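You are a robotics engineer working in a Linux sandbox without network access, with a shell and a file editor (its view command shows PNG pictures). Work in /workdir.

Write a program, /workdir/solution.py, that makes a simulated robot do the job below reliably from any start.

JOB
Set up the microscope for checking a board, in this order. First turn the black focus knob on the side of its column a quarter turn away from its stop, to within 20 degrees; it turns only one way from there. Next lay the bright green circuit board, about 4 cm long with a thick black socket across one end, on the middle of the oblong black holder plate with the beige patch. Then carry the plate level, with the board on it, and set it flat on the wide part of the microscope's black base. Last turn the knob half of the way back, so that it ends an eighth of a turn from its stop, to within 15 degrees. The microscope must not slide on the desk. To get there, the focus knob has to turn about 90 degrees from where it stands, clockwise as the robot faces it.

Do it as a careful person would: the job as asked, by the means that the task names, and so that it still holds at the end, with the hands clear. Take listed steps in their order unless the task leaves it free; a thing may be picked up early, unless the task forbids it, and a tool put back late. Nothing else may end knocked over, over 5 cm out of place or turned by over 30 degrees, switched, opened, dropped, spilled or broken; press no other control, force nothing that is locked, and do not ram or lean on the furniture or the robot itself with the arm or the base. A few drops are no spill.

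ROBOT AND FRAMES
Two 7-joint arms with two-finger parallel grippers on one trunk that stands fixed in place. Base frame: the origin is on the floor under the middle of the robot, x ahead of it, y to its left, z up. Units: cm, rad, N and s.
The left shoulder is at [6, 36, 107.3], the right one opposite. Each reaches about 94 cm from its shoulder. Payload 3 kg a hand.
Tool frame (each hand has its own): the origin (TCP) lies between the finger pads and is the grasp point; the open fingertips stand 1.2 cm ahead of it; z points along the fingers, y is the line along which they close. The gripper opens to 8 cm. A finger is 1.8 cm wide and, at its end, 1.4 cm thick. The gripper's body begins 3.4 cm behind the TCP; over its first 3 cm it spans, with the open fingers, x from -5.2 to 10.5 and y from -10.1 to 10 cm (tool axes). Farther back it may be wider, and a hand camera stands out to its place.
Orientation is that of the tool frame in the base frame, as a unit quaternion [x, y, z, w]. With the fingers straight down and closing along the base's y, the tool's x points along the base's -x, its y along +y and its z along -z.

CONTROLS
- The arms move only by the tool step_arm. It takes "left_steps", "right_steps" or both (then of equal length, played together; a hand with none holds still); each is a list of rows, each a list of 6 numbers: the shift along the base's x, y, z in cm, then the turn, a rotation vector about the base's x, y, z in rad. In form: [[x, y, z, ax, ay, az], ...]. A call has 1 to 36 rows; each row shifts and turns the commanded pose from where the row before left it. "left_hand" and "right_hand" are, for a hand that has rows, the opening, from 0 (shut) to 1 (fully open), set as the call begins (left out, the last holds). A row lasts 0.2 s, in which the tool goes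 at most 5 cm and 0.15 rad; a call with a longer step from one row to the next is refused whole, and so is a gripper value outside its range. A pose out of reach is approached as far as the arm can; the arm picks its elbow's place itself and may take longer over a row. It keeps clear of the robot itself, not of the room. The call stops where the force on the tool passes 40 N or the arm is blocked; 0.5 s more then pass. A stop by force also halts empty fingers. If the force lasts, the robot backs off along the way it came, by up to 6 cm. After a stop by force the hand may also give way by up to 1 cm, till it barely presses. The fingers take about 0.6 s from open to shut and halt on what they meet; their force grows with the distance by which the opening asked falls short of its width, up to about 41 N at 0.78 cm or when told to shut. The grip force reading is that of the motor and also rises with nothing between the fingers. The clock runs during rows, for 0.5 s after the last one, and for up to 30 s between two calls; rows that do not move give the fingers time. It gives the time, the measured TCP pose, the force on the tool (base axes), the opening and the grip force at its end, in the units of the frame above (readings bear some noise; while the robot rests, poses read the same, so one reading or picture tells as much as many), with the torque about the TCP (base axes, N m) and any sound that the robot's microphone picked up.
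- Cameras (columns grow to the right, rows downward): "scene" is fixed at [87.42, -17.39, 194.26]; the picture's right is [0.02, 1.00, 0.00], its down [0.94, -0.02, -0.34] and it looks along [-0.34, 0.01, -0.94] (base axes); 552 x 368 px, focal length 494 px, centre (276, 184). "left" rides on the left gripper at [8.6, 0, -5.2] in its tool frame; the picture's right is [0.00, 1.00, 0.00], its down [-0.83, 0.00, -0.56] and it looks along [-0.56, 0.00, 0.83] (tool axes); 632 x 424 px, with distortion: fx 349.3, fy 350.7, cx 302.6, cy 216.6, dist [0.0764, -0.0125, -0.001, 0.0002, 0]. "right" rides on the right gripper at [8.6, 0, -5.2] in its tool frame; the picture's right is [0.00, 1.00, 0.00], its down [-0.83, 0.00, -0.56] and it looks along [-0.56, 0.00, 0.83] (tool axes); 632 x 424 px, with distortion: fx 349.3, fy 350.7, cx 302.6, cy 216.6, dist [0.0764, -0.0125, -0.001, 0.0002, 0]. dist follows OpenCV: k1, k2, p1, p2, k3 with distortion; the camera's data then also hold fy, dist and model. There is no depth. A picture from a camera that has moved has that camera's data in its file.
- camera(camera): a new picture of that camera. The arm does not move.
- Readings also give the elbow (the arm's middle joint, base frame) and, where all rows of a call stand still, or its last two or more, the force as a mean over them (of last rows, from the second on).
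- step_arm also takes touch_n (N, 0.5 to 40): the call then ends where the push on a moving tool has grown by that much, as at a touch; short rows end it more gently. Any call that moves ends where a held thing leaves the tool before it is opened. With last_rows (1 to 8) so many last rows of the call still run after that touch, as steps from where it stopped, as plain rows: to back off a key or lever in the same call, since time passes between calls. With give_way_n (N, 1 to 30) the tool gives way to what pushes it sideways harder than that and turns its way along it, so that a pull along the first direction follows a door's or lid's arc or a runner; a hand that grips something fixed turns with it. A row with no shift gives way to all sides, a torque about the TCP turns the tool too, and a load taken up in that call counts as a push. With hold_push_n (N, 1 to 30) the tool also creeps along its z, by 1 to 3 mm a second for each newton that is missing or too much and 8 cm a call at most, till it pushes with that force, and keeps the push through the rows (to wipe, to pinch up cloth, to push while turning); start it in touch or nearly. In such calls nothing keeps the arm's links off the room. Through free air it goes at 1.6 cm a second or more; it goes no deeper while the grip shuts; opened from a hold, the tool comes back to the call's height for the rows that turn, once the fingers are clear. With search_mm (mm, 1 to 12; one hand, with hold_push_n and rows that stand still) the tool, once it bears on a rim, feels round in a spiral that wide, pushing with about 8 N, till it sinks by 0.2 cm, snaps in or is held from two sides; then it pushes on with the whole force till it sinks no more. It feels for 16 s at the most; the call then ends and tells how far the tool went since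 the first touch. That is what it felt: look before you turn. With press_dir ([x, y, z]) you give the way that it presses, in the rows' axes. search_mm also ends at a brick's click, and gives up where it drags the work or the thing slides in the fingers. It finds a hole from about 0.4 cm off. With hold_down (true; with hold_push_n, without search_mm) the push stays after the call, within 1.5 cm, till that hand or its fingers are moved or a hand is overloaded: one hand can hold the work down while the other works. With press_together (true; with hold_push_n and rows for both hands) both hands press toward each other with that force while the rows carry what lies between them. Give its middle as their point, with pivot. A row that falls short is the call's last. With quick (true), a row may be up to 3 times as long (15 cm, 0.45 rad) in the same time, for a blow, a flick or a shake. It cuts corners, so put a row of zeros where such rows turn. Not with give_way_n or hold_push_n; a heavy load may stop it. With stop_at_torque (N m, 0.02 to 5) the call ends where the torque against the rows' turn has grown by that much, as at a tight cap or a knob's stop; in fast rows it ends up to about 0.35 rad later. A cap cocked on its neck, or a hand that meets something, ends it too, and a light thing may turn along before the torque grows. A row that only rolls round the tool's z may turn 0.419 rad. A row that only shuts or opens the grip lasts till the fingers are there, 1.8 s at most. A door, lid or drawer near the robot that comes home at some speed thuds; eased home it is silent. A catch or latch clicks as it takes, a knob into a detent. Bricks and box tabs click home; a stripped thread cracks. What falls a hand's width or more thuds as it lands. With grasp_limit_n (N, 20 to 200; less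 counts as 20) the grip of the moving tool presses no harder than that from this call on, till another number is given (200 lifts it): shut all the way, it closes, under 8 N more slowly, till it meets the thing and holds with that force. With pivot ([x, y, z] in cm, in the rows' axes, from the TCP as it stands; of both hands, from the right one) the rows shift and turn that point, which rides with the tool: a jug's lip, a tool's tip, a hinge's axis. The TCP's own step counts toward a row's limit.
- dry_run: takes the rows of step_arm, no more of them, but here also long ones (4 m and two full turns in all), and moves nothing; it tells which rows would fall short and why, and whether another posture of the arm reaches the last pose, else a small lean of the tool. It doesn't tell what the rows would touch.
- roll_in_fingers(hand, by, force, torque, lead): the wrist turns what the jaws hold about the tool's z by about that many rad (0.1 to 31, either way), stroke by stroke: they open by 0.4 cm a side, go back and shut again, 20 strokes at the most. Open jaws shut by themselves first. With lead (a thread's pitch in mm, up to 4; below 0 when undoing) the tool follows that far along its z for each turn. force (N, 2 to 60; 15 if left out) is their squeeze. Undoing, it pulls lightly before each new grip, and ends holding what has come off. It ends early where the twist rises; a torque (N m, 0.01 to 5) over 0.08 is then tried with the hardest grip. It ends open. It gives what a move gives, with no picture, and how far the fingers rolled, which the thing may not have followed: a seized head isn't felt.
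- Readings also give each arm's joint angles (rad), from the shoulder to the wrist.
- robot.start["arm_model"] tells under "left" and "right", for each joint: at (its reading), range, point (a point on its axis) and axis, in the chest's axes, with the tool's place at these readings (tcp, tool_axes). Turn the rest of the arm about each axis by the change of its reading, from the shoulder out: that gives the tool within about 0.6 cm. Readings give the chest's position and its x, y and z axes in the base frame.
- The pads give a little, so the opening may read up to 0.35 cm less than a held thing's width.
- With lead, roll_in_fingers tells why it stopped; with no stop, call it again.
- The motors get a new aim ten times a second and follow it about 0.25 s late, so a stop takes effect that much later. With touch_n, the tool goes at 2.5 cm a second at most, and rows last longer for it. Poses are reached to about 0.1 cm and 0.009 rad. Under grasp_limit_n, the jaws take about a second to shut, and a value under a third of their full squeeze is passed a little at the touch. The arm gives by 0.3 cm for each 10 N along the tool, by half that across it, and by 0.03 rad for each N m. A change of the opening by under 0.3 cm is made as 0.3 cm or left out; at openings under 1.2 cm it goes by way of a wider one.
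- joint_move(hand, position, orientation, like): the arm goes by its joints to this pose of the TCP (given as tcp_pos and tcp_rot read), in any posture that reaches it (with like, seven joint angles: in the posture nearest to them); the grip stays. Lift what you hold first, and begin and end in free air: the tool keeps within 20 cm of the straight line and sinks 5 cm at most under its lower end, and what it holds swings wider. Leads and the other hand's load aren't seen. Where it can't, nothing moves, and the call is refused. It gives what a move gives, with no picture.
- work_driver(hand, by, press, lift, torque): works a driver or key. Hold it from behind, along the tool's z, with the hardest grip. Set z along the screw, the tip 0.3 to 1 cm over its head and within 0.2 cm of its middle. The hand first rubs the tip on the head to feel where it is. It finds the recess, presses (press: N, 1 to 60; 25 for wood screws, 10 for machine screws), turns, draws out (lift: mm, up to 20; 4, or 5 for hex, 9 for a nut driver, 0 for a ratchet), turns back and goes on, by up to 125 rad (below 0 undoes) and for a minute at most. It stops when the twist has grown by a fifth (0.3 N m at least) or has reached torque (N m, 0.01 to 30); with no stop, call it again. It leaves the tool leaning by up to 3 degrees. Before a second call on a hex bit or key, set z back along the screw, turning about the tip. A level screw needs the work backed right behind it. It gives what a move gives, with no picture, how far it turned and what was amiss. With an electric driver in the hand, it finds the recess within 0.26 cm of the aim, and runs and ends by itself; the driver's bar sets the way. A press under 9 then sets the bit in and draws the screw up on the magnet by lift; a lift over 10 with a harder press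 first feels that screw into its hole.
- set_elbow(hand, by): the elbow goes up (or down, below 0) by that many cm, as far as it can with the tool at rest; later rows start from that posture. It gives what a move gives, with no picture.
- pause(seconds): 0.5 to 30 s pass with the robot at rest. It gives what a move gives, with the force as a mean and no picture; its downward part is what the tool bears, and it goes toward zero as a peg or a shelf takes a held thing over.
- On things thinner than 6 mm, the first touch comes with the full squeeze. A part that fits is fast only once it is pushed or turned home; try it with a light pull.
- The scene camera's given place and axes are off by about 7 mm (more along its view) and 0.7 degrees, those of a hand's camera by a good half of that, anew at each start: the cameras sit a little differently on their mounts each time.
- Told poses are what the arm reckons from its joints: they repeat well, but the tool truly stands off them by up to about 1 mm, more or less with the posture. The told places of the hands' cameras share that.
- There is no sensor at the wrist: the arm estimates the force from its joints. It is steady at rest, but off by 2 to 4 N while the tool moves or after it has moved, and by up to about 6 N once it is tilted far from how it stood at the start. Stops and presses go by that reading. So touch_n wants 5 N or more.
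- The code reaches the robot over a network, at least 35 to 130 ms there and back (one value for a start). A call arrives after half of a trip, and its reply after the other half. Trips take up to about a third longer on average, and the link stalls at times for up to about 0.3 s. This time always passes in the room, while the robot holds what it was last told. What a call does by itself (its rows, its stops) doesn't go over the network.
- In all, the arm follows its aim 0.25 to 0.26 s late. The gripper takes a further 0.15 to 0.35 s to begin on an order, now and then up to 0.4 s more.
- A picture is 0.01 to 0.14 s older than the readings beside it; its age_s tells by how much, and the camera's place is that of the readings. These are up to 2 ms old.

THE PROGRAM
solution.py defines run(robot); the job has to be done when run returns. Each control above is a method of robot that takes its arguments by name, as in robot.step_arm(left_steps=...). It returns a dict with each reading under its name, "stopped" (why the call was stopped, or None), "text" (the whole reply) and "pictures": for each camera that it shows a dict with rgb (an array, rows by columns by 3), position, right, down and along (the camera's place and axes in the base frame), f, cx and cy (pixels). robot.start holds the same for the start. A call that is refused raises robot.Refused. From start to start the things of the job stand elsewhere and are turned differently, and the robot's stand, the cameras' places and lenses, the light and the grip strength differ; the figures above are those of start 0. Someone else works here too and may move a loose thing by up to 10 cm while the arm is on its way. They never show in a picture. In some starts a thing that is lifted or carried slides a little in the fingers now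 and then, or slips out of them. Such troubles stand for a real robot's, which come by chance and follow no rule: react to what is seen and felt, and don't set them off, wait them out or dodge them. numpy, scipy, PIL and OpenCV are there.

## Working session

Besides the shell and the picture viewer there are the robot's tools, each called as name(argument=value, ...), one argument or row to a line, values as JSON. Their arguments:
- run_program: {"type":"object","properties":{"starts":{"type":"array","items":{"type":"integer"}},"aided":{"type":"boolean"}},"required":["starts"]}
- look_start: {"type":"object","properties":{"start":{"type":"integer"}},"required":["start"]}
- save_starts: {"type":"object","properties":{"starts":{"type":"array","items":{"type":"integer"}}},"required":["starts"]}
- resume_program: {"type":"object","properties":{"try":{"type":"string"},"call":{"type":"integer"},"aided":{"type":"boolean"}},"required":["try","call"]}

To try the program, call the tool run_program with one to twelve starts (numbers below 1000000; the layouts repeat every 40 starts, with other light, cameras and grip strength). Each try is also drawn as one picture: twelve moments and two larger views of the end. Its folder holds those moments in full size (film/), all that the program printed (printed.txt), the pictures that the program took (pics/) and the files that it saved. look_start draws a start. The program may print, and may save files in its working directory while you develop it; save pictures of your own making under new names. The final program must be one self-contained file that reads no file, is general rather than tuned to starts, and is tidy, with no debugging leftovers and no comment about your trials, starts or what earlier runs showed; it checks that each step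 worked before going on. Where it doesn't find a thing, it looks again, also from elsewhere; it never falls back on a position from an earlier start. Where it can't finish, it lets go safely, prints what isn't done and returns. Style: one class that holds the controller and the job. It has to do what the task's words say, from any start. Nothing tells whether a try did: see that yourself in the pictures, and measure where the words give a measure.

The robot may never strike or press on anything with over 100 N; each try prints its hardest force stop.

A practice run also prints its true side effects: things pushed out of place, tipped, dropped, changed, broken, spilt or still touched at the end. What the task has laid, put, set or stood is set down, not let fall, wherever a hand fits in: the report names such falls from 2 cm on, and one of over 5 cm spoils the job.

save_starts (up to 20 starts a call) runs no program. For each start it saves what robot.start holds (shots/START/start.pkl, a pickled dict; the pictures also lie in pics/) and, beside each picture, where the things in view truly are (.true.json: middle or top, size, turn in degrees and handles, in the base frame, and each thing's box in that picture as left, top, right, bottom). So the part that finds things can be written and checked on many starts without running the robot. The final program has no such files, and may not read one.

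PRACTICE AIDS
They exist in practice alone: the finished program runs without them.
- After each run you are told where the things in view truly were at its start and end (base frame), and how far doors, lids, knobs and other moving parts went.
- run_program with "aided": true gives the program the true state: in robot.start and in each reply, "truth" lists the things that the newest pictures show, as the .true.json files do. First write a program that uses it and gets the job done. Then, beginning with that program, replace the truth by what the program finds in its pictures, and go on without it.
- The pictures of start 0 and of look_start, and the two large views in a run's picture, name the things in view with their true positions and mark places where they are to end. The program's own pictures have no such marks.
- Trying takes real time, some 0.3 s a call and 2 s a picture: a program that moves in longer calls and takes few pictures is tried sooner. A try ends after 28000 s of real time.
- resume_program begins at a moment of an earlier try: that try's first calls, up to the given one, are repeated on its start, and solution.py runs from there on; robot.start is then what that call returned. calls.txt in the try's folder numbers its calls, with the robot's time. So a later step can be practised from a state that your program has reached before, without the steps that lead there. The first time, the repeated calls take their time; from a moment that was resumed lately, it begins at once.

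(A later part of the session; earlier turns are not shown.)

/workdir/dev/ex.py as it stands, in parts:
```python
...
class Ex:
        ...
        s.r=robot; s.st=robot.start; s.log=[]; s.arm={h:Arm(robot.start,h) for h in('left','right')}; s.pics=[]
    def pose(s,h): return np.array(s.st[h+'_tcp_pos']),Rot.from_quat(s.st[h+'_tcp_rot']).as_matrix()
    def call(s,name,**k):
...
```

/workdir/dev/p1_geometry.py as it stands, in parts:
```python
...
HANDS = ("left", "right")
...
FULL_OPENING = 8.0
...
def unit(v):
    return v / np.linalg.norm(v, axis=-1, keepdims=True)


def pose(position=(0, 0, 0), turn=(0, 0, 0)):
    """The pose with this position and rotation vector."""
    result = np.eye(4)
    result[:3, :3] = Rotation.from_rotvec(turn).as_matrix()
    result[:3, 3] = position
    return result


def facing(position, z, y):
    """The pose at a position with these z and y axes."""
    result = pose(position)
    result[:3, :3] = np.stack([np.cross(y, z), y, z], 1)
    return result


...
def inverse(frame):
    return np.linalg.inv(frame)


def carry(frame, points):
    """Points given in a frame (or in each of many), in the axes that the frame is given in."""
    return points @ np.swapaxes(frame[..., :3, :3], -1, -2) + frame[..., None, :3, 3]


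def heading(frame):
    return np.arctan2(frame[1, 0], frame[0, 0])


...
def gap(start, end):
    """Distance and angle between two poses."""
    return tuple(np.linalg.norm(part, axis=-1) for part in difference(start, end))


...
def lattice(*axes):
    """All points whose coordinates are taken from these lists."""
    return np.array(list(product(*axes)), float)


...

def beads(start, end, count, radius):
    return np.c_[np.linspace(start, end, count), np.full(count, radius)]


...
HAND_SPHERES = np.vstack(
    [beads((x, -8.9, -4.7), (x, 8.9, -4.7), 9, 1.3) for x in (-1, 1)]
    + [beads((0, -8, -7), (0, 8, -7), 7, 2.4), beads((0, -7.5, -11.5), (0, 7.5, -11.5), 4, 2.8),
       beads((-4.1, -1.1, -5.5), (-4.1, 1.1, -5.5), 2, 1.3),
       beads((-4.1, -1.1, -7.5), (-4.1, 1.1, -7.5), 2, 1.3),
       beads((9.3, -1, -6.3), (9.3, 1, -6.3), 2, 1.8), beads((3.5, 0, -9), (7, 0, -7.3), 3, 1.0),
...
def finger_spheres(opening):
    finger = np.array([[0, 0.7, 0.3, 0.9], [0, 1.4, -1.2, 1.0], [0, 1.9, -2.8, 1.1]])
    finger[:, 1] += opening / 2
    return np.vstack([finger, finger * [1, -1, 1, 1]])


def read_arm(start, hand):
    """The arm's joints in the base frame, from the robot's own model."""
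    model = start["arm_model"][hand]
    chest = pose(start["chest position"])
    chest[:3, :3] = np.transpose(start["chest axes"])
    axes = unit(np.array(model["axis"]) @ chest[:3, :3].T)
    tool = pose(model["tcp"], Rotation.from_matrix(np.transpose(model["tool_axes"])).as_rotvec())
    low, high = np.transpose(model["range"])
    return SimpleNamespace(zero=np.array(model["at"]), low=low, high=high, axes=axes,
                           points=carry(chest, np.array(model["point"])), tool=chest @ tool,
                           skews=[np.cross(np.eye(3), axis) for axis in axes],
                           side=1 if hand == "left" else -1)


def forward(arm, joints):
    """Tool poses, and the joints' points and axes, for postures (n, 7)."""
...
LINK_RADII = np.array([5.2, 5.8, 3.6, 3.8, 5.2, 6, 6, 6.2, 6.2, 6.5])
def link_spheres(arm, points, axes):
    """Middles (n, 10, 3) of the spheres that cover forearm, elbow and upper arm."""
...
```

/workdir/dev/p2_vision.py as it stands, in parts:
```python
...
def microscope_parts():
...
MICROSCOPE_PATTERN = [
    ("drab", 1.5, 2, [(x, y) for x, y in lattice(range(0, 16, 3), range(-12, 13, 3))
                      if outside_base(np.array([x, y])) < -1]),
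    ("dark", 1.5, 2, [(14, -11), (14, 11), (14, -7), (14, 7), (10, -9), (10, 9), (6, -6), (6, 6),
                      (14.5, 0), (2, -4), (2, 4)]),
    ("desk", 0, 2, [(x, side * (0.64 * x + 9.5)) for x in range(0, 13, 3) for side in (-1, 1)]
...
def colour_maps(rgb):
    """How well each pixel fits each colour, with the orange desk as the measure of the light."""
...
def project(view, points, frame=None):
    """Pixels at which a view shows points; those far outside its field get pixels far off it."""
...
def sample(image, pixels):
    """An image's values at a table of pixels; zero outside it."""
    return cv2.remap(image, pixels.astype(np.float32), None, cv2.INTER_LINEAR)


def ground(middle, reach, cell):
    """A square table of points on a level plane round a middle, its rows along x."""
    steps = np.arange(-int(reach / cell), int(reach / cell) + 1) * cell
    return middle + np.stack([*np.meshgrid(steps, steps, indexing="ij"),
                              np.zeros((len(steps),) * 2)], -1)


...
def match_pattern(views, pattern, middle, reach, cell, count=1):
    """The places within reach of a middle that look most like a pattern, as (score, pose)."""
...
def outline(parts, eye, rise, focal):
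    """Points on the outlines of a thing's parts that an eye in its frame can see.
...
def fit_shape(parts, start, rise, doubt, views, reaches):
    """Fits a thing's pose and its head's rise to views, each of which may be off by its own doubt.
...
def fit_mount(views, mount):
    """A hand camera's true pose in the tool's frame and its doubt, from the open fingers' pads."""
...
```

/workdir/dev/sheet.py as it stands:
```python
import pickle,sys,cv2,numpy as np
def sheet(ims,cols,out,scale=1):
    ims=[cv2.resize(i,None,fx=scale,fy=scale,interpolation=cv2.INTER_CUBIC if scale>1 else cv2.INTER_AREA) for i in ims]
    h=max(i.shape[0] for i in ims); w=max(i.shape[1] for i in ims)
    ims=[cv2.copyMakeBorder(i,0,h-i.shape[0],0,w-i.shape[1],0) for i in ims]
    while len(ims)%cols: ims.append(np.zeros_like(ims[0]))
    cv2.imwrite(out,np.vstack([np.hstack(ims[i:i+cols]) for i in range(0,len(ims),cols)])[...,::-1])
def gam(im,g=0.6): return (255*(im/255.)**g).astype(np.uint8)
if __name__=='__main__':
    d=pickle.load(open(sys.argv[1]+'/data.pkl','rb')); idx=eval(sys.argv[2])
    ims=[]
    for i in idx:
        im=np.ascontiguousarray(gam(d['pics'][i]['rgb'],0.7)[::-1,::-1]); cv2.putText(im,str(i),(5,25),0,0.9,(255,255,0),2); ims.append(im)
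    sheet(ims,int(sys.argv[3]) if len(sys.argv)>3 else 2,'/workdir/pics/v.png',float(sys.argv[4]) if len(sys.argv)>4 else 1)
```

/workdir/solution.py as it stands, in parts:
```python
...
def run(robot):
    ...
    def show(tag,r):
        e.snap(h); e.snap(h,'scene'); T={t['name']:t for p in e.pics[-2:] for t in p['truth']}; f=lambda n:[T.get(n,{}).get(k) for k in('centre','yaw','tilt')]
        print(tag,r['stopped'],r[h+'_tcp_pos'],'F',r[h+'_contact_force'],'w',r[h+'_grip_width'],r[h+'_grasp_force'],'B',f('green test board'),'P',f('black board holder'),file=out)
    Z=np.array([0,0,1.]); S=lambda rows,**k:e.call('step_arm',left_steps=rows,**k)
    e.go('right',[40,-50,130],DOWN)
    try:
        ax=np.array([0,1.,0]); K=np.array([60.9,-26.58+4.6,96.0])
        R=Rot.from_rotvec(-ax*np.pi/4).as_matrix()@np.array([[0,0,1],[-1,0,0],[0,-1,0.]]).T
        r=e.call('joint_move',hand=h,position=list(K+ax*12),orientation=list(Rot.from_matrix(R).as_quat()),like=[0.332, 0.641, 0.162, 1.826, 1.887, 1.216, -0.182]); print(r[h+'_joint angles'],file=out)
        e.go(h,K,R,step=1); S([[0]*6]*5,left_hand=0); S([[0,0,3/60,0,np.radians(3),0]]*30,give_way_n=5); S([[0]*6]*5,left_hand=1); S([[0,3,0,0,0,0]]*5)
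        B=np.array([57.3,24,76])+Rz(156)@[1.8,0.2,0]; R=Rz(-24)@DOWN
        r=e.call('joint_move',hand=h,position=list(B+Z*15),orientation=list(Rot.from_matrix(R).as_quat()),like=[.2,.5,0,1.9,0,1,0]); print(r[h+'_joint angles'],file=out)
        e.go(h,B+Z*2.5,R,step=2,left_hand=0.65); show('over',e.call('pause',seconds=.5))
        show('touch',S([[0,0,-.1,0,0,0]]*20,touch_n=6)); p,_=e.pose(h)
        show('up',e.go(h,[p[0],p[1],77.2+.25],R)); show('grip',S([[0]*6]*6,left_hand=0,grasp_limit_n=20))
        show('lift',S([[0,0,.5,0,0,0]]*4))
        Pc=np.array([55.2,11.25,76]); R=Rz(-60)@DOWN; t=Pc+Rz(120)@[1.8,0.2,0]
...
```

View /workdir/pics/v.png

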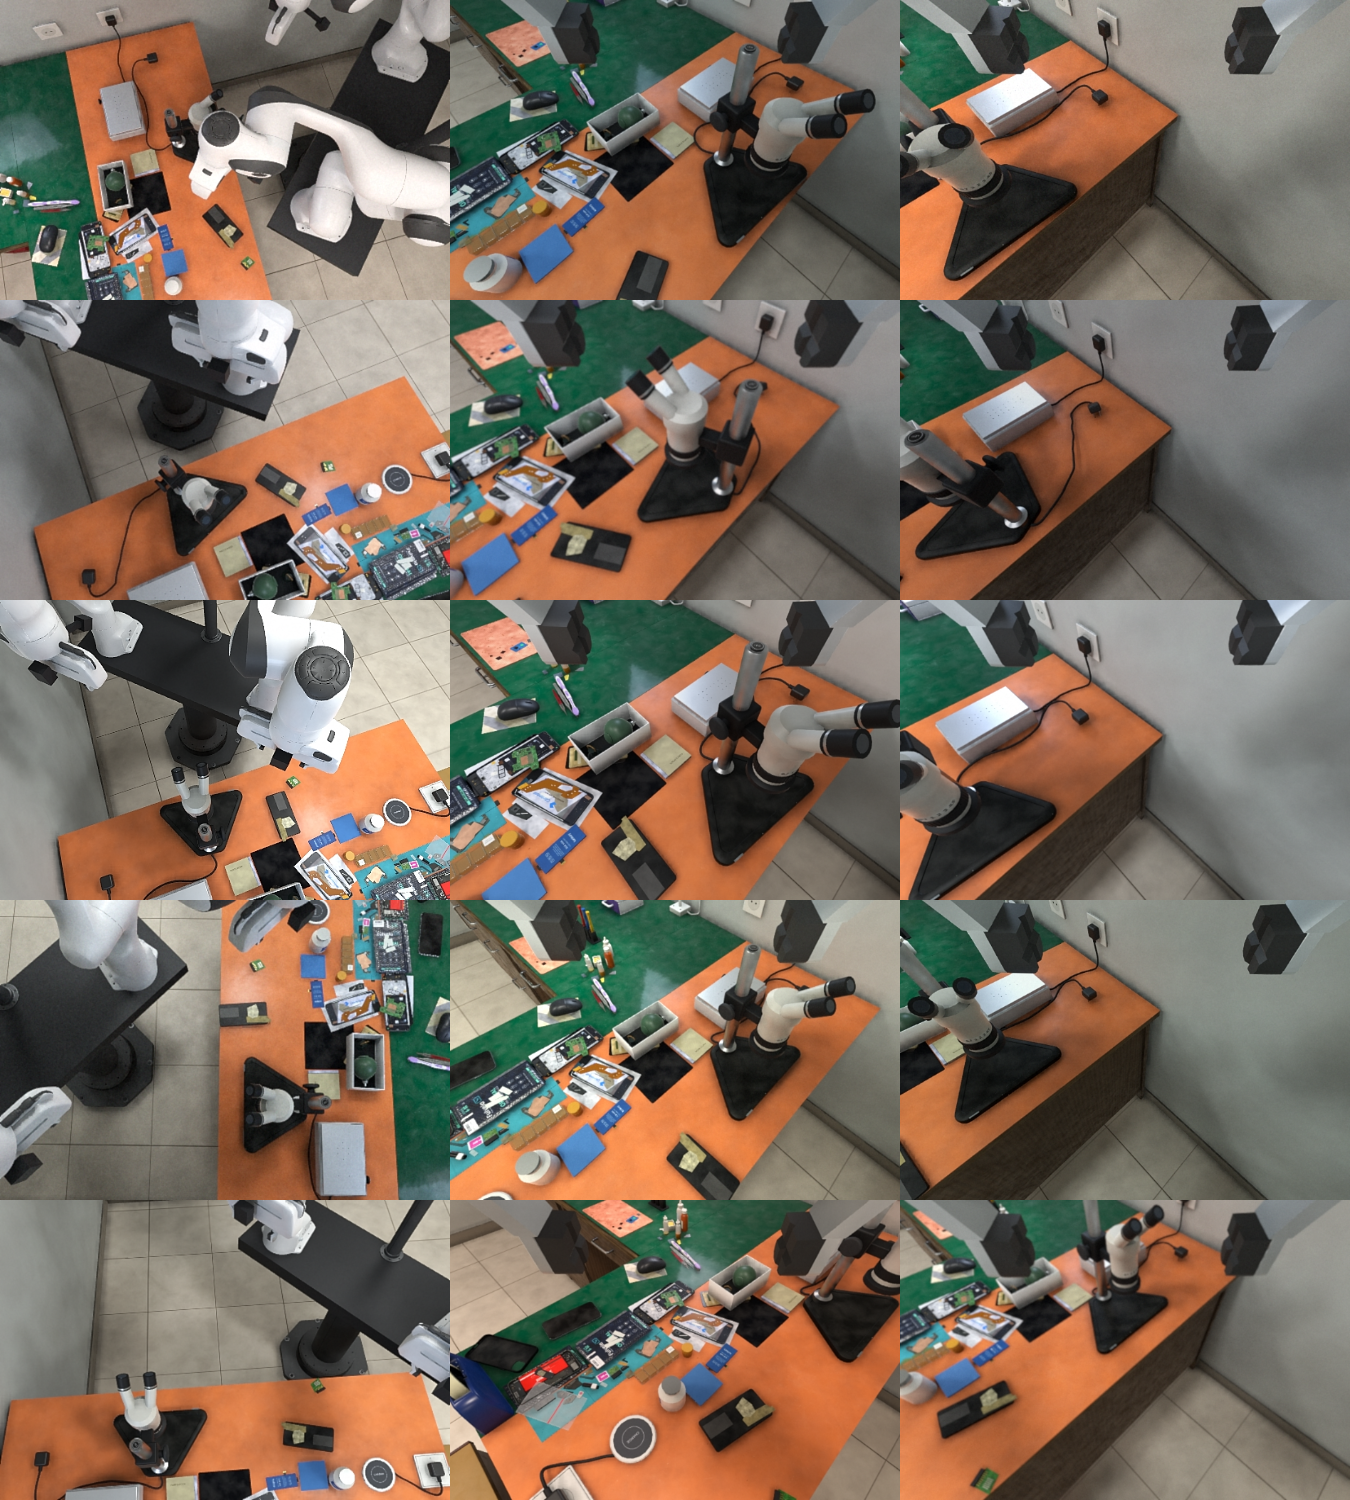

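```bash
cd /workdir/dev && cat > build.sh <<'EOF'
#!/bin/bash
# builds lib.py (for offline tests) and solution.py (with the debug tail unless "final" is given)
cd /workdir/dev
cat p1_geometry.py p2_vision.py p3_job.py > lib.py
if [ "$1" = final ]; then cp lib.py ../solution.py; else cat lib.py tail.py > ../solution.py; fi
EOF
chmod +x build.sh
cat > p3_job.py <<'EOF'


# ---------------------------------------------------------------- the controller and the job

class MicroscopeSetup:
    """Controls the robot and does the job."""

    def __init__(self, robot):
        self.robot, self.readings = robot, robot.start
        self.arms = {hand: read_arm(robot.start, hand) for hand in HANDS}
        self.mounts = {}

    def tool(self, hand):
        return pose(self.readings[hand + "_tcp_pos"],
                    Rotation.from_quat(self.readings[hand + "_tcp_rot"]).as_rotvec())

    def joints(self, hand):
        return np.array(self.readings[hand + "_joint angles"])

    def opening(self, hand):
        return self.readings[hand + "_grip_width"]

    def arm_spheres(self, hand, joints):
        """Spheres that cover an arm in one posture."""
        tool, points, axes = forward(self.arms[hand], joints[None])
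        own = np.vstack([HAND_SPHERES, finger_spheres(FULL_OPENING)])
        return np.vstack([np.c_[link_spheres(self.arms[hand], points, axes)[0], LINK_RADII],
                          np.c_[carry(tool[0], own[:, :3]), own[:, 3]]])

    def view(self, name, picture):
        """A picture with its camera's best known pose and a mask of what the robot leaves open."""
        frame = facing(picture["position"], picture["along"], picture["down"])
        view = SimpleNamespace(
            frame=frame, focal=np.array([picture["f"], picture.get("fy", picture["f"])]),
            centre=np.array([picture["cx"], picture["cy"]]), dist=picture.get("dist", np.zeros(5)),
            smooth=cv2.GaussianBlur(picture["rgb"].astype(np.float32), (0, 0), 0.8),
            colours=colour_maps(picture["rgb"]), open=np.ones(picture["rgb"].shape[:2], np.float32),
            doubt=np.diag(np.array([0.7, 0.7, 1.2, 0.012, 0.012, 0.012]) ** 2))
        if name in HANDS:
            if name not in self.mounts:
                told = inverse(self.tool(name)) @ frame
                self.mounts[name] = (told, *fit_mount([view], told))
            told, mount, doubt = self.mounts[name]
            tool = frame @ inverse(told)
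            tool[:3, 3] = self.tool(name)[:3, 3]
            view.frame = tool @ mount
            view.doubt = doubt + np.diag(np.repeat([0.05, 0.002], 3) ** 2)
            fingers = finger_spheres(self.opening(name))
            hide(view, [carry(tool, finger) for finger in finger_corners(self.opening(name))])
        for hand in HANDS:
            if hand != name:
                spheres = self.arm_spheres(hand, self.joints(hand))
                hide(view, spheres[:, None, :3] + 1.2 * spheres[:, None, 3:] * BALL)
        return view
EOF
python - <<'EOF'
import re
s=open('/workdir/dev/p1_geometry.py').read()
s=s.replace('''def read_arm(start, hand):''','''def finger_corners(opening):
    finger = np.vstack([lattice([-1, 1], [-0.1, 1.5], [1.35]), lattice([-1.25, 1.25], [-0.1, 2.9], [-3])])
    finger[:, 1] += opening / 2
    return [finger, finger * [1, -1, 1]]


def read_arm(start, hand):''')
s=s.replace('''def beads(start''','''BALL = unit(lattice(*[[-1, 0, 1]] * 3)[np.arange(27) != 13])


def beads(start''')
open('/workdir/dev/p1_geometry.py','w').write(s)
s=open('/workdir/dev/p2_vision.py').read()
s=s.replace('''def ground(middle''','''def hide(view, bodies):
    """Takes convex bodies, each given by its corners, out of what a view shows."""
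    for corners in bodies:
        pixels = project(view, corners)
        if pixels.min() > -9999:
            cv2.fillConvexPoly(view.open, cv2.convexHull(np.rint(pixels).astype(np.int32)), 0)


def ground(middle''')
open('/workdir/dev/p2_vision.py','w').write(s)
EOF
echo > tail.py; cat p1_geometry.py p2_vision.py p3_job.py > lib.py
cat > util.py <<'EOF'
import pickle,json,time,sys
from lib import *
from sheet import sheet,gam
np.set_printoptions(precision=2,suppress=True,linewidth=170)
def truth(s):
    T={}
    for c in ('scene','left','right'):
        for t in json.load(open(f'/workdir/shots/{s}/pics/000_{c}.true.json'))['things']: T.setdefault(t['name'],t)
    return T
def load(s): return pickle.load(open(f'/workdir/shots/{s}/start.pkl','rb'))
def true_scope(T):
    k=T['focus knob']; a=np.array(k['axis']); yaw=np.arctan2(a[1],a[0])+np.pi/2
    m=T['stereo microscope']; yaw=np.radians(m['yaw']); P=pose(m['centre'][:2]+[76],yaw*Z)@pose([-6.5,0,0]); return P
def true_thing(t):
    return pose(t['centre'][:2]+[t['foot_top_z'][0]],np.radians(t['yaw'])*Z)
def draw(view,parts,P,rise=0,im=None,col=(0,255,0)):
    im=np.ascontiguousarray(gam(view.smooth.clip(0,255),.7)) if im is None else im
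    fr=inverse(P)@view.frame; pts,_,_,r,_=outline(parts,fr[:3,3],rise,view.focal[0])
    for u,v in project(view,pts+rise*r[:,None]*Z,fr): 
        if 0<=u<im.shape[1]-1 and 0<=v<im.shape[0]-1: im[int(round(v)),int(round(u))]=col
    return im
EOF
cat > t1.py <<'EOF'
from util import *
parts=microscope_parts(); ims=[]
for s in range(40):
    d=load(s); t0=time.time(); j=MicroscopeSetup(SimpleNamespace(start=d)); V=[j.view(n,p) for n,p in d['pictures'].items()]; t1=time.time()
    c=match_pattern(V,MICROSCOPE_PATTERN,np.array([60,0,76.]),60,1.0,3); t2=time.time(); TP=true_scope(truth(s)); o=[]
    for sc,P in c:
        F,rise,share=fit_shape(parts,P,0,[2,2,1,.02,.02,.15,.05],V,(12,9,6,4,3,2.5))
        o.append(f'{sc:.2f} e{gap(P,TP)[0]:.1f}/{np.degrees(gap(P,TP)[1]):.0f} -> {share:.2f} e{gap(F,TP)[0]:.2f}/{np.degrees(gap(F,TP)[1]):.1f}')
    print(s,' | '.join(o),f't {t1-t0:.1f} {t2-t1:.1f} {time.time()-t2:.1f}',flush=True)
    if s in(4,13):
        for v in V: ims.append((gam(v.smooth.clip(0,255),.7)*(0.5+0.5*v.open[...,None])).astype(np.uint8))
sheet(ims,3,'/workdir/pics/v.png',.8)
EOF
timeout 560 python t1.py
```

```text
0 0.82 e0.8/4 -> 0.87 e0.19/0.2 | 0.78 e14.9/132 -> 0.15 e13.67/130.3 | 0.63 e42.2/132 -> 0.15 e42.17/132.9 t 0.7 0.1 0.9
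1 0.83 e1.1/0 -> 0.90 e0.45/0.2 | 0.69 e59.9/7 -> 0.11 e60.45/5.7 | 0.67 e18.2/142 -> 0.21 e17.09/141.2 t 0.5 0.1 0.9
2 0.79 e2.4/8 -> 0.88 e0.25/0.3 | 0.70 e53.3/82 -> 0.11 e53.73/85.8 | 0.69 e17.5/128 -> 0.16 e17.06/127.0 t 0.7 0.1 0.9
3 0.82 e1.5/2 -> 0.61 e0.69/0.8 | 0.73 e15.8/137 -> 0.17 e15.72/138.4 | 0.70 e50.1/103 -> 0.24 e49.46/103.0 t 0.7 0.1 0.9
4 0.78 e1.1/5 -> 0.89 e0.32/0.2 | 0.74 e69.9/25 -> 0.06 e69.48/22.8 | 0.74 e69.2/25 -> 0.09 e68.72/23.5 t 0.6 0.1 0.9
5 0.86 e0.8/1 -> 0.85 e0.25/0.3 | 0.72 e16.0/134 -> 0.14 e15.76/133.8 | 0.68 e35.7/91 -> 0.19 e35.06/95.1 t 0.5 0.1 0.9
6 0.81 e0.4/0 -> 0.82 e0.27/0.1 | 0.69 e47.0/38 -> 0.08 e46.62/33.3 | 0.63 e38.0/82 -> 0.08 e37.68/79.1 t 0.7 0.1 0.9
7 0.85 e1.5/7 -> 0.71 e0.40/1.3 | 0.63 e27.5/150 -> 0.20 e28.28/144.6 | 0.62 e45.8/143 -> 0.07 e46.15/143.3 t 0.7 0.1 0.9
8 0.86 e0.3/2 -> 0.87 e0.17/0.3 | 0.74 e15.6/130 -> 0.14 e15.43/132.8 | 0.63 e32.3/35 -> 0.11 e32.40/33.2 t 0.5 0.1 0.9
9 0.86 e2.2/7 -> 0.65 e0.52/2.0 | 0.60 e61.2/105 -> 0.18 e61.04/103.3 | 0.58 e33.8/120 -> 0.11 e33.85/119.9 t 0.5 0.1 0.9
10 0.85 e1.9/8 -> 0.63 e0.61/1.2 | 0.64 e58.1/82 -> 0.15 e59.08/84.9 | 0.56 e22.3/0 -> 0.26 e22.07/1.8 t 0.6 0.1 0.9
11 0.82 e1.5/1 -> 0.70 e0.55/0.8 | 0.71 e15.7/142 -> 0.17 e16.37/143.9 | 0.69 e27.6/172 -> 0.14 e27.78/172.2 t 0.5 0.1 0.9
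12 0.84 e2.0/4 -> 0.28 e1.38/3.2 | 0.69 e54.1/41 -> 0.10 e53.24/35.3 | 0.64 e77.1/48 -> 0.07 e77.94/47.7 t 0.7 0.1 0.9
13 0.86 e1.0/0 -> 0.88 e0.28/0.2 | 0.70 e95.2/127 -> 0.10 e94.84/128.9 | 0.69 e63.5/60 -> 0.16 e62.80/58.7 t 0.5 0.1 0.9
14 0.87 e0.6/0 -> 0.87 e0.35/0.2 | 0.59 e64.3/98 -> 0.10 e64.34/97.4 | 0.58 e40.3/60 -> 0.10 e38.86/57.5 t 0.7 0.1 0.9
15 0.82 e0.2/4 -> 0.87 e0.27/0.8 | 0.69 e79.4/56 -> 0.12 e79.87/60.0 | 0.68 e46.3/19 -> 0.12 e46.11/19.5 t 0.7 0.1 0.9
16 0.85 e1.0/0 -> 0.91 e0.27/0.8 | 0.70 e15.6/135 -> 0.18 e14.14/132.6 | 0.66 e75.8/127 -> 0.18 e75.60/128.2 t 0.5 0.1 0.9
17 0.84 e1.0/1 -> 0.91 e0.40/0.3 | 0.69 e59.4/7 -> 0.11 e59.31/11.4 | 0.69 e18.8/165 -> 0.15 e19.20/165.1 t 0.7 0.1 0.9
18 0.85 e1.2/0 -> 0.86 e0.20/0.2 | 0.71 e15.6/142 -> 0.18 e15.22/137.9 | 0.61 e71.5/82 -> 0.10 e71.28/79.6 t 0.6 0.1 0.9
19 0.87 e1.2/1 -> 0.91 e0.49/0.4 | 0.70 e51.0/113 -> 0.10 e50.60/111.2 | 0.61 e26.1/7 -> 0.18 e25.89/6.4 t 0.8 0.1 0.9
20 0.86 e1.8/7 -> 0.87 e0.26/0.2 | 0.71 e60.6/8 -> 0.12 e60.58/8.0 | 0.71 e61.5/16 -> 0.15 e60.82/10.8 t 0.5 0.1 0.9
21 0.86 e0.5/0 -> 0.86 e0.28/0.4 | 0.71 e16.8/135 -> 0.20 e17.43/136.5 | 0.68 e60.4/22 -> 0.08 e59.82/19.1 t 0.7 0.1 0.9
22 0.83 e1.5/4 -> 0.82 e0.53/1.6 | 0.70 e16.9/146 -> 0.16 e16.88/143.2 | 0.65 e50.4/93 -> 0.12 e50.40/92.5 t 0.5 0.1 0.9
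23 0.87 e1.3/0 -> 0.88 e0.23/0.3 | 0.70 e76.9/60 -> 0.20 e76.97/62.5 | 0.67 e96.6/8 -> 0.14 e96.68/3.3 t 0.7 0.1 0.8
24 0.78 e2.1/9 -> 0.87 e0.40/0.4 | 0.69 e50.1/21 -> 0.11 e50.30/25.2 | 0.67 e16.1/148 -> 0.17 e15.12/148.4 t 0.5 0.1 0.9
25 0.84 e0.3/3 -> 0.89 e0.14/0.2 | 0.73 e18.7/162 -> 0.14 e18.99/161.3 | 0.69 e45.2/27 -> 0.06 e45.47/29.4 t 0.6 0.1 0.9
26 0.85 e1.7/4 -> 0.81 e0.16/0.6 | 0.71 e29.4/170 -> 0.14 e29.81/168.6 | 0.61 e59.6/115 -> 0.07 e59.81/115.4 t 0.5 0.1 0.9
27 0.80 e0.7/6 -> 0.87 e0.40/0.5 | 0.71 e76.2/59 -> 0.13 e76.31/61.1 | 0.70 e69.5/69 -> 0.12 e69.16/72.2 t 0.6 0.1 0.9
28 0.84 e1.0/0 -> 0.87 e0.11/0.2 | 0.71 e18.5/135 -> 0.14 e18.01/134.8 | 0.68 e17.2/135 -> 0.14 e16.41/134.7 t 0.5 0.1 0.9
29 0.84 e1.1/0 -> 0.88 e0.34/0.1 | 0.64 e19.3/8 -> 0.21 e19.86/7.6 | 0.63 e73.2/83 -> 0.12 e73.34/85.7 t 0.7 0.1 0.9
30 0.86 e0.5/0 -> 0.88 e0.25/0.1 | 0.72 e16.5/142 -> 0.16 e16.17/140.5 | 0.62 e76.9/0 -> 0.09 e77.30/0.6 t 0.5 0.1 0.9
31 0.88 e0.5/0 -> 0.89 e0.26/0.2 | 0.65 e73.6/30 -> 0.12 e73.93/36.1 | 0.61 e49.2/82 -> 0.13 e49.36/84.0 t 0.6 0.1 0.9
32 0.81 e0.9/1 -> 0.86 e0.36/0.4 | 0.70 e17.9/142 -> 0.15 e18.55/142.6 | 0.62 e44.3/69 -> 0.08 e44.56/68.0 t 0.5 0.1 0.9
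33 0.83 e2.8/6 -> 0.38 e1.98/4.1 | 0.73 e15.4/134 -> 0.18 e14.98/132.2 | 0.67 e48.4/106 -> 0.22 e48.17/104.9 t 0.7 0.1 0.9
34 0.64 e53.8/152 -> 0.17 e53.68/153.0 | 0.62 e2.6/9 -> 0.23 e2.21/7.1 | 0.61 e15.3/136 -> 0.14 e15.33/134.7 t 0.5 0.1 0.9
35 0.84 e1.0/2 -> 0.58 e0.47/1.6 | 0.69 e54.9/5 -> 0.14 e55.28/6.1 | 0.66 e85.3/80 -> 0.10 e85.38/80.9 t 0.6 0.1 0.8
36 0.83 e1.1/3 -> 0.92 e0.56/0.4 | 0.65 e78.0/139 -> 0.11 e78.22/137.9 | 0.61 e68.7/12 -> 0.10 e69.17/12.9 t 0.5 0.1 0.9
37 0.86 e1.4/7 -> 0.86 e0.29/0.3 | 0.73 e14.8/143 -> 0.14 e14.14/142.0 | 0.60 e81.5/128 -> 0.15 e81.98/131.4 t 0.7 0.1 0.9
38 0.87 e1.2/0 -> 0.88 e0.19/0.1 | 0.75 e15.6/142 -> 0.14 e15.24/138.4 | 0.64 e60.5/0 -> 0.07 e60.32/2.4 t 0.5 0.1 0.9
39 0.86 e0.5/0 -> 0.88 e0.03/0.1 | 0.63 e55.6/45 -> 0.08 e55.79/45.1 | 0.60 e54.7/97 -> 0.14 e54.23/99.6 t 0.7 0.1 0.9
```

View /workdir/pics/v.png

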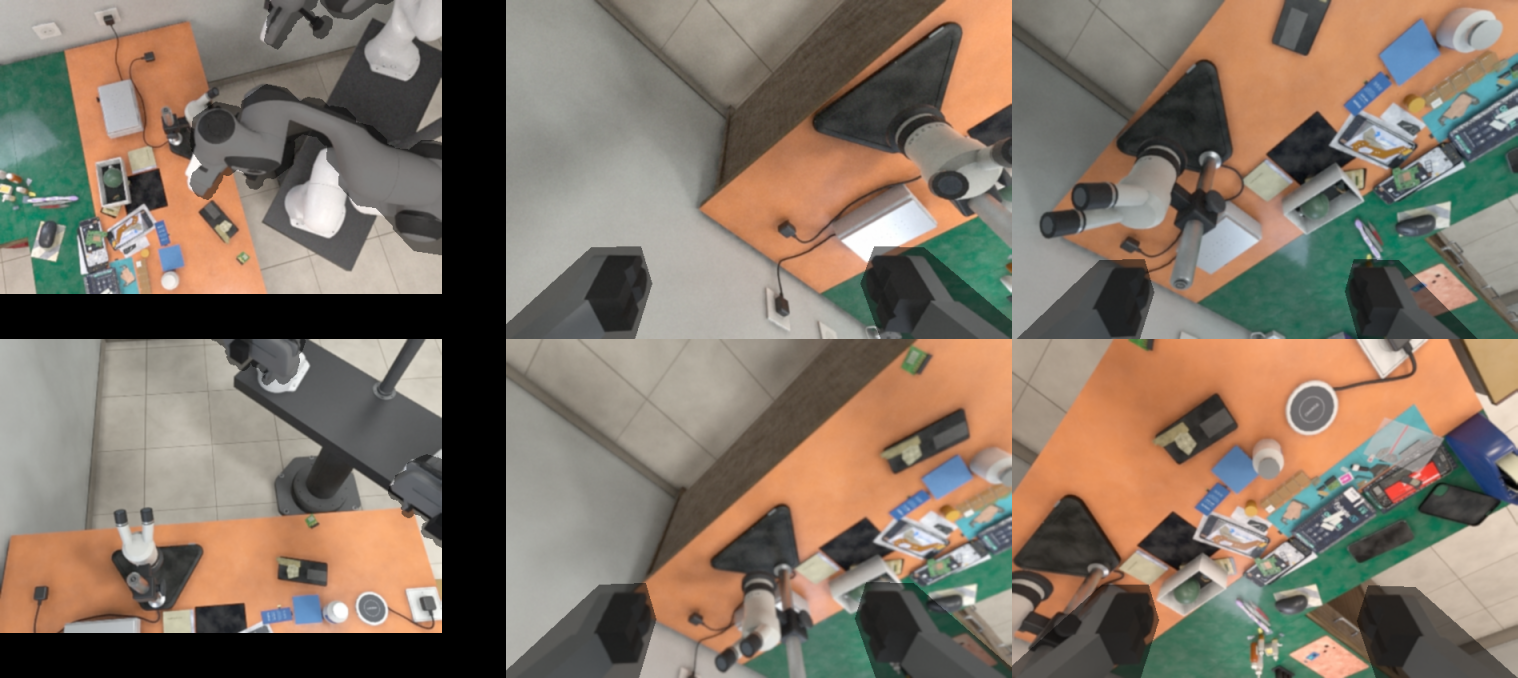

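```bash
cd /workdir/dev && cat > t2.py <<'EOF'
from util import *
parts=microscope_parts(); ims=[]
for s in range(40):
    d=load(s); j=MicroscopeSetup(SimpleNamespace(start=d)); V=[j.view(n,p) for n,p in d['pictures'].items()]
    TP=true_scope(truth(s)); o=[]
    if s in (3,7,9,10,11,12,33,34,35):
      for sc,P in match_pattern(V,MICROSCOPE_PATTERN,np.array([60,0,76.]),60,1.0,2):
        F,rise,share=fit_shape(parts,P,0,[2,2,1,.02,.02,.15,.05],V,(18,18,14,14,10,10,7,7,5,4,3,2.5))
        o.append(f'{sc:.2f} e{gap(P,TP)[0]:.1f}/{np.degrees(gap(P,TP)[1]):.0f} -> {share:.2f} e{gap(F,TP)[0]:.2f}/{np.degrees(gap(F,TP)[1]):.1f}')
    pts=ground(np.array([55,0,76.]),105,1.0)
    m=np.max([sample(v.open*v.colours['orange'],project(v,pts)) for v in V],0)>.5
    m=ndimage.binary_opening(m,iterations=2)
    lab,n=ndimage.label(ndimage.binary_dilation(m,iterations=5)); k=np.bincount(lab[m]).argmax(); mm=m&(lab==k)
    (cx,cy),(w,h),a=cv2.minAreaRect(pts[mm][:,:2].astype(np.float32))
    if w<h: w,h,a=h,w,a+90
    D=pose([cx,cy,76],np.radians(a)*Z); 
    if (inverse(D)@TP)[0,3]>0: D=D@pose(turn=np.pi*Z)
    L=inverse(D)@TP
    print(s,f'{w:.0f}x{h:.0f} a{np.degrees(heading(D)):.1f} scope from wall {L[0,3]+w/2:.1f} lat {L[1,3]:.1f} rshoulder from wall {carry(inverse(D),np.array([[6,-36,0.]]))[0,0]+w/2:.0f}',' | '.join(o),flush=True)
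    im=np.dstack([m*255,mm*255,mm*0]).astype(np.uint8)[::-1,::-1].copy(); cv2.putText(im,str(s),(5,20),0,.7,(255,255,255),2); ims.append(im)
sheet(ims,8,'/workdir/pics/w.png',.9)
EOF
timeout 560 python t2.py
```

```text
0 132x53 a90.0 scope from wall 30.6 lat 13.0 rshoulder from wall 44 
1 130x53 a90.0 scope from wall 46.4 lat 1.6 rshoulder from wall 32 
2 129x53 a135.0 scope from wall 42.2 lat 10.3 rshoulder from wall 93 
3 131x53 a90.7 scope from wall 39.3 lat 11.1 rshoulder from wall 24 0.82 e1.5/2 -> 0.88 e0.17/0.4 | 0.73 e15.8/137 -> 0.20 e15.27/138.4
4 110x54 a135.0 scope from wall 50.6 lat 9.6 rshoulder from wall 35 
5 133x52 a90.0 scope from wall 40.5 lat 24.4 rshoulder from wall 25 
6 131x52 a90.0 scope from wall 47.4 lat 3.1 rshoulder from wall 33 
7 132x52 a135.0 scope from wall 46.7 lat 18.9 rshoulder from wall 29 0.85 e1.5/7 -> 0.86 e0.40/0.6 | 0.63 e27.5/150 -> 0.21 e28.61/144.7
8 124x52 a135.0 scope from wall 45.0 lat 22.8 rshoulder from wall 28 
9 130x54 a90.0 scope from wall 38.0 lat 23.0 rshoulder from wall 22 0.86 e2.2/7 -> 0.83 e0.18/0.5 | 0.60 e61.2/105 -> 0.23 e62.57/105.5
10 131x54 a90.0 scope from wall 47.5 lat 3.1 rshoulder from wall 28 0.85 e1.9/8 -> 0.85 e0.43/0.5 | 0.64 e58.1/82 -> 0.21 e59.58/86.4
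11 130x54 a90.0 scope from wall 33.8 lat 20.5 rshoulder from wall 17 0.82 e1.5/1 -> 0.83 e0.13/0.2 | 0.71 e15.7/142 -> 0.25 e16.48/143.8
12 130x54 a90.0 scope from wall 47.3 lat 8.1 rshoulder from wall 27 0.84 e2.0/4 -> 0.85 e0.44/0.5 | 0.69 e54.1/41 -> 0.10 e53.33/39.4
13 132x54 a135.0 scope from wall 47.9 lat 2.0 rshoulder from wall 95 
14 130x53 a90.0 scope from wall 46.4 lat 2.6 rshoulder from wall 27 
15 130x53 a90.0 scope from wall 49.0 lat 9.3 rshoulder from wall 32 
16 132x54 a90.0 scope from wall 47.4 lat 2.1 rshoulder from wall 28 
17 130x53 a90.0 scope from wall 55.4 lat 4.7 rshoulder from wall 27 
18 132x52 a90.5 scope from wall 47.7 lat 2.9 rshoulder from wall 34 
19 129x54 a135.0 scope from wall 46.9 lat 6.1 rshoulder from wall 82 
20 129x53 a135.0 scope from wall 46.3 lat 7.1 rshoulder from wall 34 
21 131x52 a90.0 scope from wall 46.5 lat 2.1 rshoulder from wall 37 
22 131x53 a90.0 scope from wall 43.9 lat 12.5 rshoulder from wall 28 
23 132x52 a135.0 scope from wall 47.2 lat 2.3 rshoulder from wall 94 
24 132x52 a90.0 scope from wall 41.0 lat 10.4 rshoulder from wall 29 
25 132x53 a89.5 scope from wall 49.0 lat 9.1 rshoulder from wall 34 
26 131x52 a89.5 scope from wall 42.4 lat 21.3 rshoulder from wall 32 
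27 130x52 a89.5 scope from wall 44.4 lat 8.2 rshoulder from wall 23 
28 131x54 a90.0 scope from wall 47.4 lat 1.1 rshoulder from wall 38 
29 131x53 a135.0 scope from wall 47.2 lat 1.7 rshoulder from wall 99 
30 131x52 a90.0 scope from wall 47.5 lat 2.1 rshoulder from wall 28 
31 114x53 a135.0 scope from wall 46.3 lat 2.8 rshoulder from wall 38 
32 130x53 a90.0 scope from wall 44.7 lat 8.7 rshoulder from wall 32 
33 132x53 a90.0 scope from wall 36.4 lat 8.5 rshoulder from wall 32 0.83 e2.8/6 -> 0.85 e0.33/0.3 | 0.73 e15.4/134 -> 0.19 e15.16/132.3
34 130x53 a90.0 scope from wall 47.4 lat 6.7 rshoulder from wall 37 0.64 e53.8/152 -> 0.14 e52.60/144.6 | 0.62 e2.6/9 -> 0.34 e2.19/2.3
35 131x52 a90.0 scope from wall 54.0 lat 5.2 rshoulder from wall 33 0.84 e1.0/2 -> 0.88 e0.14/0.5 | 0.69 e54.9/5 -> 0.17 e55.24/8.5
36 133x52 a90.0 scope from wall 44.9 lat 4.9 rshoulder from wall 30 
37 133x54 a90.0 scope from wall 43.2 lat 6.7 rshoulder from wall 25 
38 130x53 a89.3 scope from wall 46.6 lat 2.9 rshoulder from wall 31 
39 131x52 a90.7 scope from wall 46.8 lat 3.0 rshoulder from wall 33 
```

```bash
cd /workdir/dev && python - <<'EOF'
from util import *
# where is the mast?
d=load(13); j=MicroscopeSetup(SimpleNamespace(start=d)); v=j.view('scene',d['pictures']['scene'])
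for px in [(384*552/450,(1352-1200+0)*0+ (392-338)*368/294)]: pass
def back(v,u,w,z):
    r=v.frame[:3,:3]@np.array([(u-v.centre[0])/v.focal[0],(w-v.centre[1])/v.focal[1],1]); return v.frame[:3,3]+r*(z-v.frame[2,3])/r[2]
print(back(v,384/.8,(392-339)/.8,74))
d=pickle.load(open('/workdir/runs/005_start28/data.pkl','rb'))
for n,k,r in d['log']:
    if n=='dry_run': print(r); break
d=pickle.load(open('/workdir/runs/008_start28/data.pkl','rb'))
for n,k,r in d['log'][:4]: print(n,r['text'][:900],'\n')
arm=read_arm(load(0),'right')
for q in ([0,-.75,0,2.45,0,1.45,0],[0,-.85,0,2.3,0,1.69,0],[0,-.7,0,2.2,0,1.64,0]):
    t,p,a=forward(arm,np.array([q])); print(t[0,:3,3],t[0,:3,2],p[0,3],p[0,4])
EOF
```

```text
[-18.7   -0.82  74.  ]
step_arm time: 2.9
left_tcp_pos: [51.23, 17.02, 127.93]
left_tcp_rot: [-0.001, 1.0, 0.0, -0.001]
left_contact_force: [2.0, 1.5, -1.4]
left_moment: [-0.04, 0.38, 0.04]
left_grip_width: 8.01
left_grasp_force: 0.1
left_joint angles: [0.26, -0.195, 0.12, 1.752, 0.024, 1.587, 0.379]
left_elbow: [7.6, 34.6, 139.9]
right_tcp_pos: [39.99, -49.95, 129.99]
right_tcp_rot: [0.0, 1.0, 0.0, 0.0]
right_contact_force: [-0.7, 1.7, -0.4]
right_moment: [-0.23, -0.16, -0.22]
right_grip_width: 8.01
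right_grasp_force: 0.0
right_joint angles: [0.068, -0.585, -0.302, 2.012, -0.168, 1.691, -0.206]
right_elbow: [-4.7, -39.21, 138.0]
right joints allow a turn about the tool's z of: [2.618, -5.061]
chest position: [-0.01, -0.01, 107.31]
chest axes: [[1.0, 0.0, 0.0], [0.0, 1.0, 0.0], [0.0, 0.0, 1.0]] 

joint_move time: 6.2
left_tcp_pos: [60.95, -9.98, 96.01]
left_tcp_rot: [0.269, -0.653, 0.654, 0.271]
left_contact_force: [4.8, 1.3, -0.3]
left_moment: [0.55, 0.19, -0.35]
left_grip_width: 8.01
left_grasp_force: 0.0
left_joint angles: [0.309, 0.644, 0.188, 1.822, 1.873, 1.208, -0.187]
left_elbow: [29.82, 26.79, 127.72]
right_tcp_pos: [40.06, -49.91, 130.01]
right_tcp_rot: [0.0, 1.0, 0.0, 0.0]
right_contact_force: [-1.2, -0.3, -0.3]
right_moment: [-0.07, -0.14, -0.19]
right_grip_width: 8.01
right_grasp_force: 0.0
right_joint angles: [0.068, -0.583, -0.302, 2.011, -0.166, 1.691, -0.206]
right_elbow: [-4.62, -39.21, 138.0]
chest position: [-0.02, -0.01, 107.31]
chest axes: [[1.0, 0.0, 0.0001], [0.0, 1.0, 0.0], [-0.0001, 0.0, 1.0]] 

step_arm time: 9.3
left_tcp_pos: [60.92, -21.93, 95.99]
left_tcp_rot: [-0.271, 0.654, -0.654, -0.269]
left_contact_force: [3.8, 1.2, -0.6]
left_moment: [0.38, 0.41, -0.47]
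left_grip_width: 8.01
left_grasp_force: 0.1
left_joint angles: [0.457, 0.817, 0.251, 1.529, 1.934, 1.011, -0.14]
left_elbow: [30.7, 21.6, 123.1]
right_tcp_pos: [40.06, -49.9, 130.01]
right_tcp_rot: [0.0, 1.0, -0.001, 0.0]
right_contact_force: [-0.7, 0.2, -0.7]
right_moment: [-0.13, -0.07, -0.2]
right_grip_width: 8.01
right_grasp_force: 0.1
right_joint angles: [0.068, -0.583, -0.302, 2.011, -0.166, 1.691, -0.206]
right_elbow: [-4.62, -39.21, 138.0]
left joints allow a turn about the tool's z of: [3.491, -2.094]
chest position: [-0.02, 0.0, 107.31]
chest axes: [[1.0, 0.0, 0.0], [0.0, 1.0, -0.0001], [0.0, 0.0001, 1.0]] 

step_arm time: 11.3
left_tcp_pos: [60.92, -21.92, 95.99]
left_tcp_rot: [0.271, -0.653, 0.654, 0.268]
left_contact_force: [3.9, 0.6, -0.9]
left_mean force: [3.95, 1.0, -0.78]
left_moment: [0.33, 0.32, -0.42]
left_grip_width: 4.09
left_grasp_force: 43.8
left_joint angles: [0.457, 0.817, 0.251, 1.529, 1.934, 1.009, -0.14]
left_elbow: [30.7, 21.6, 123.1]
right_tcp_pos: [40.07, -49.91, 130.0]
right_tcp_rot: [0.0, 1.0, 0.0, 0.0]
right_contact_force: [-0.6, 0.1, -0.7]
right_mean force: [-0.63, 0.13, -0.68]
right_moment: [-0.12, -0.06, -0.18]
right_grip_width: 8.01
right_grasp_force: 0.0
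right_joint angles: [0.068, -0.583, -0.302, 2.011, -0.166, 1.691, -0.206]
right_elbow: [-4.62, -39.21, 138.0]
left joints allow a turn about the tool's z of: [3.491, -2.094]
chest position: [-0.01, -0.01, 107.31]
chest axes: [[1.0, 0.0, 0.0], [0.0, 1.0, 0.0], [0.0, 0.0, 1.0]] 

[ 38.26 -36.   118.51] [-0.01  0.   -1.  ] [ -9.51 -36.   136.05] [ 29.63 -36.   139.29]
[ 33.65 -36.   126.49] [ 0.  0. -1.] [-12.3  -36.   134.36] [ 24.82 -36.   147.18]
[ 38.5  -36.   127.05] [ 0.  0. -1.] [ -8.06 -36.   136.79] [ 29.66 -36.   147.74]
```

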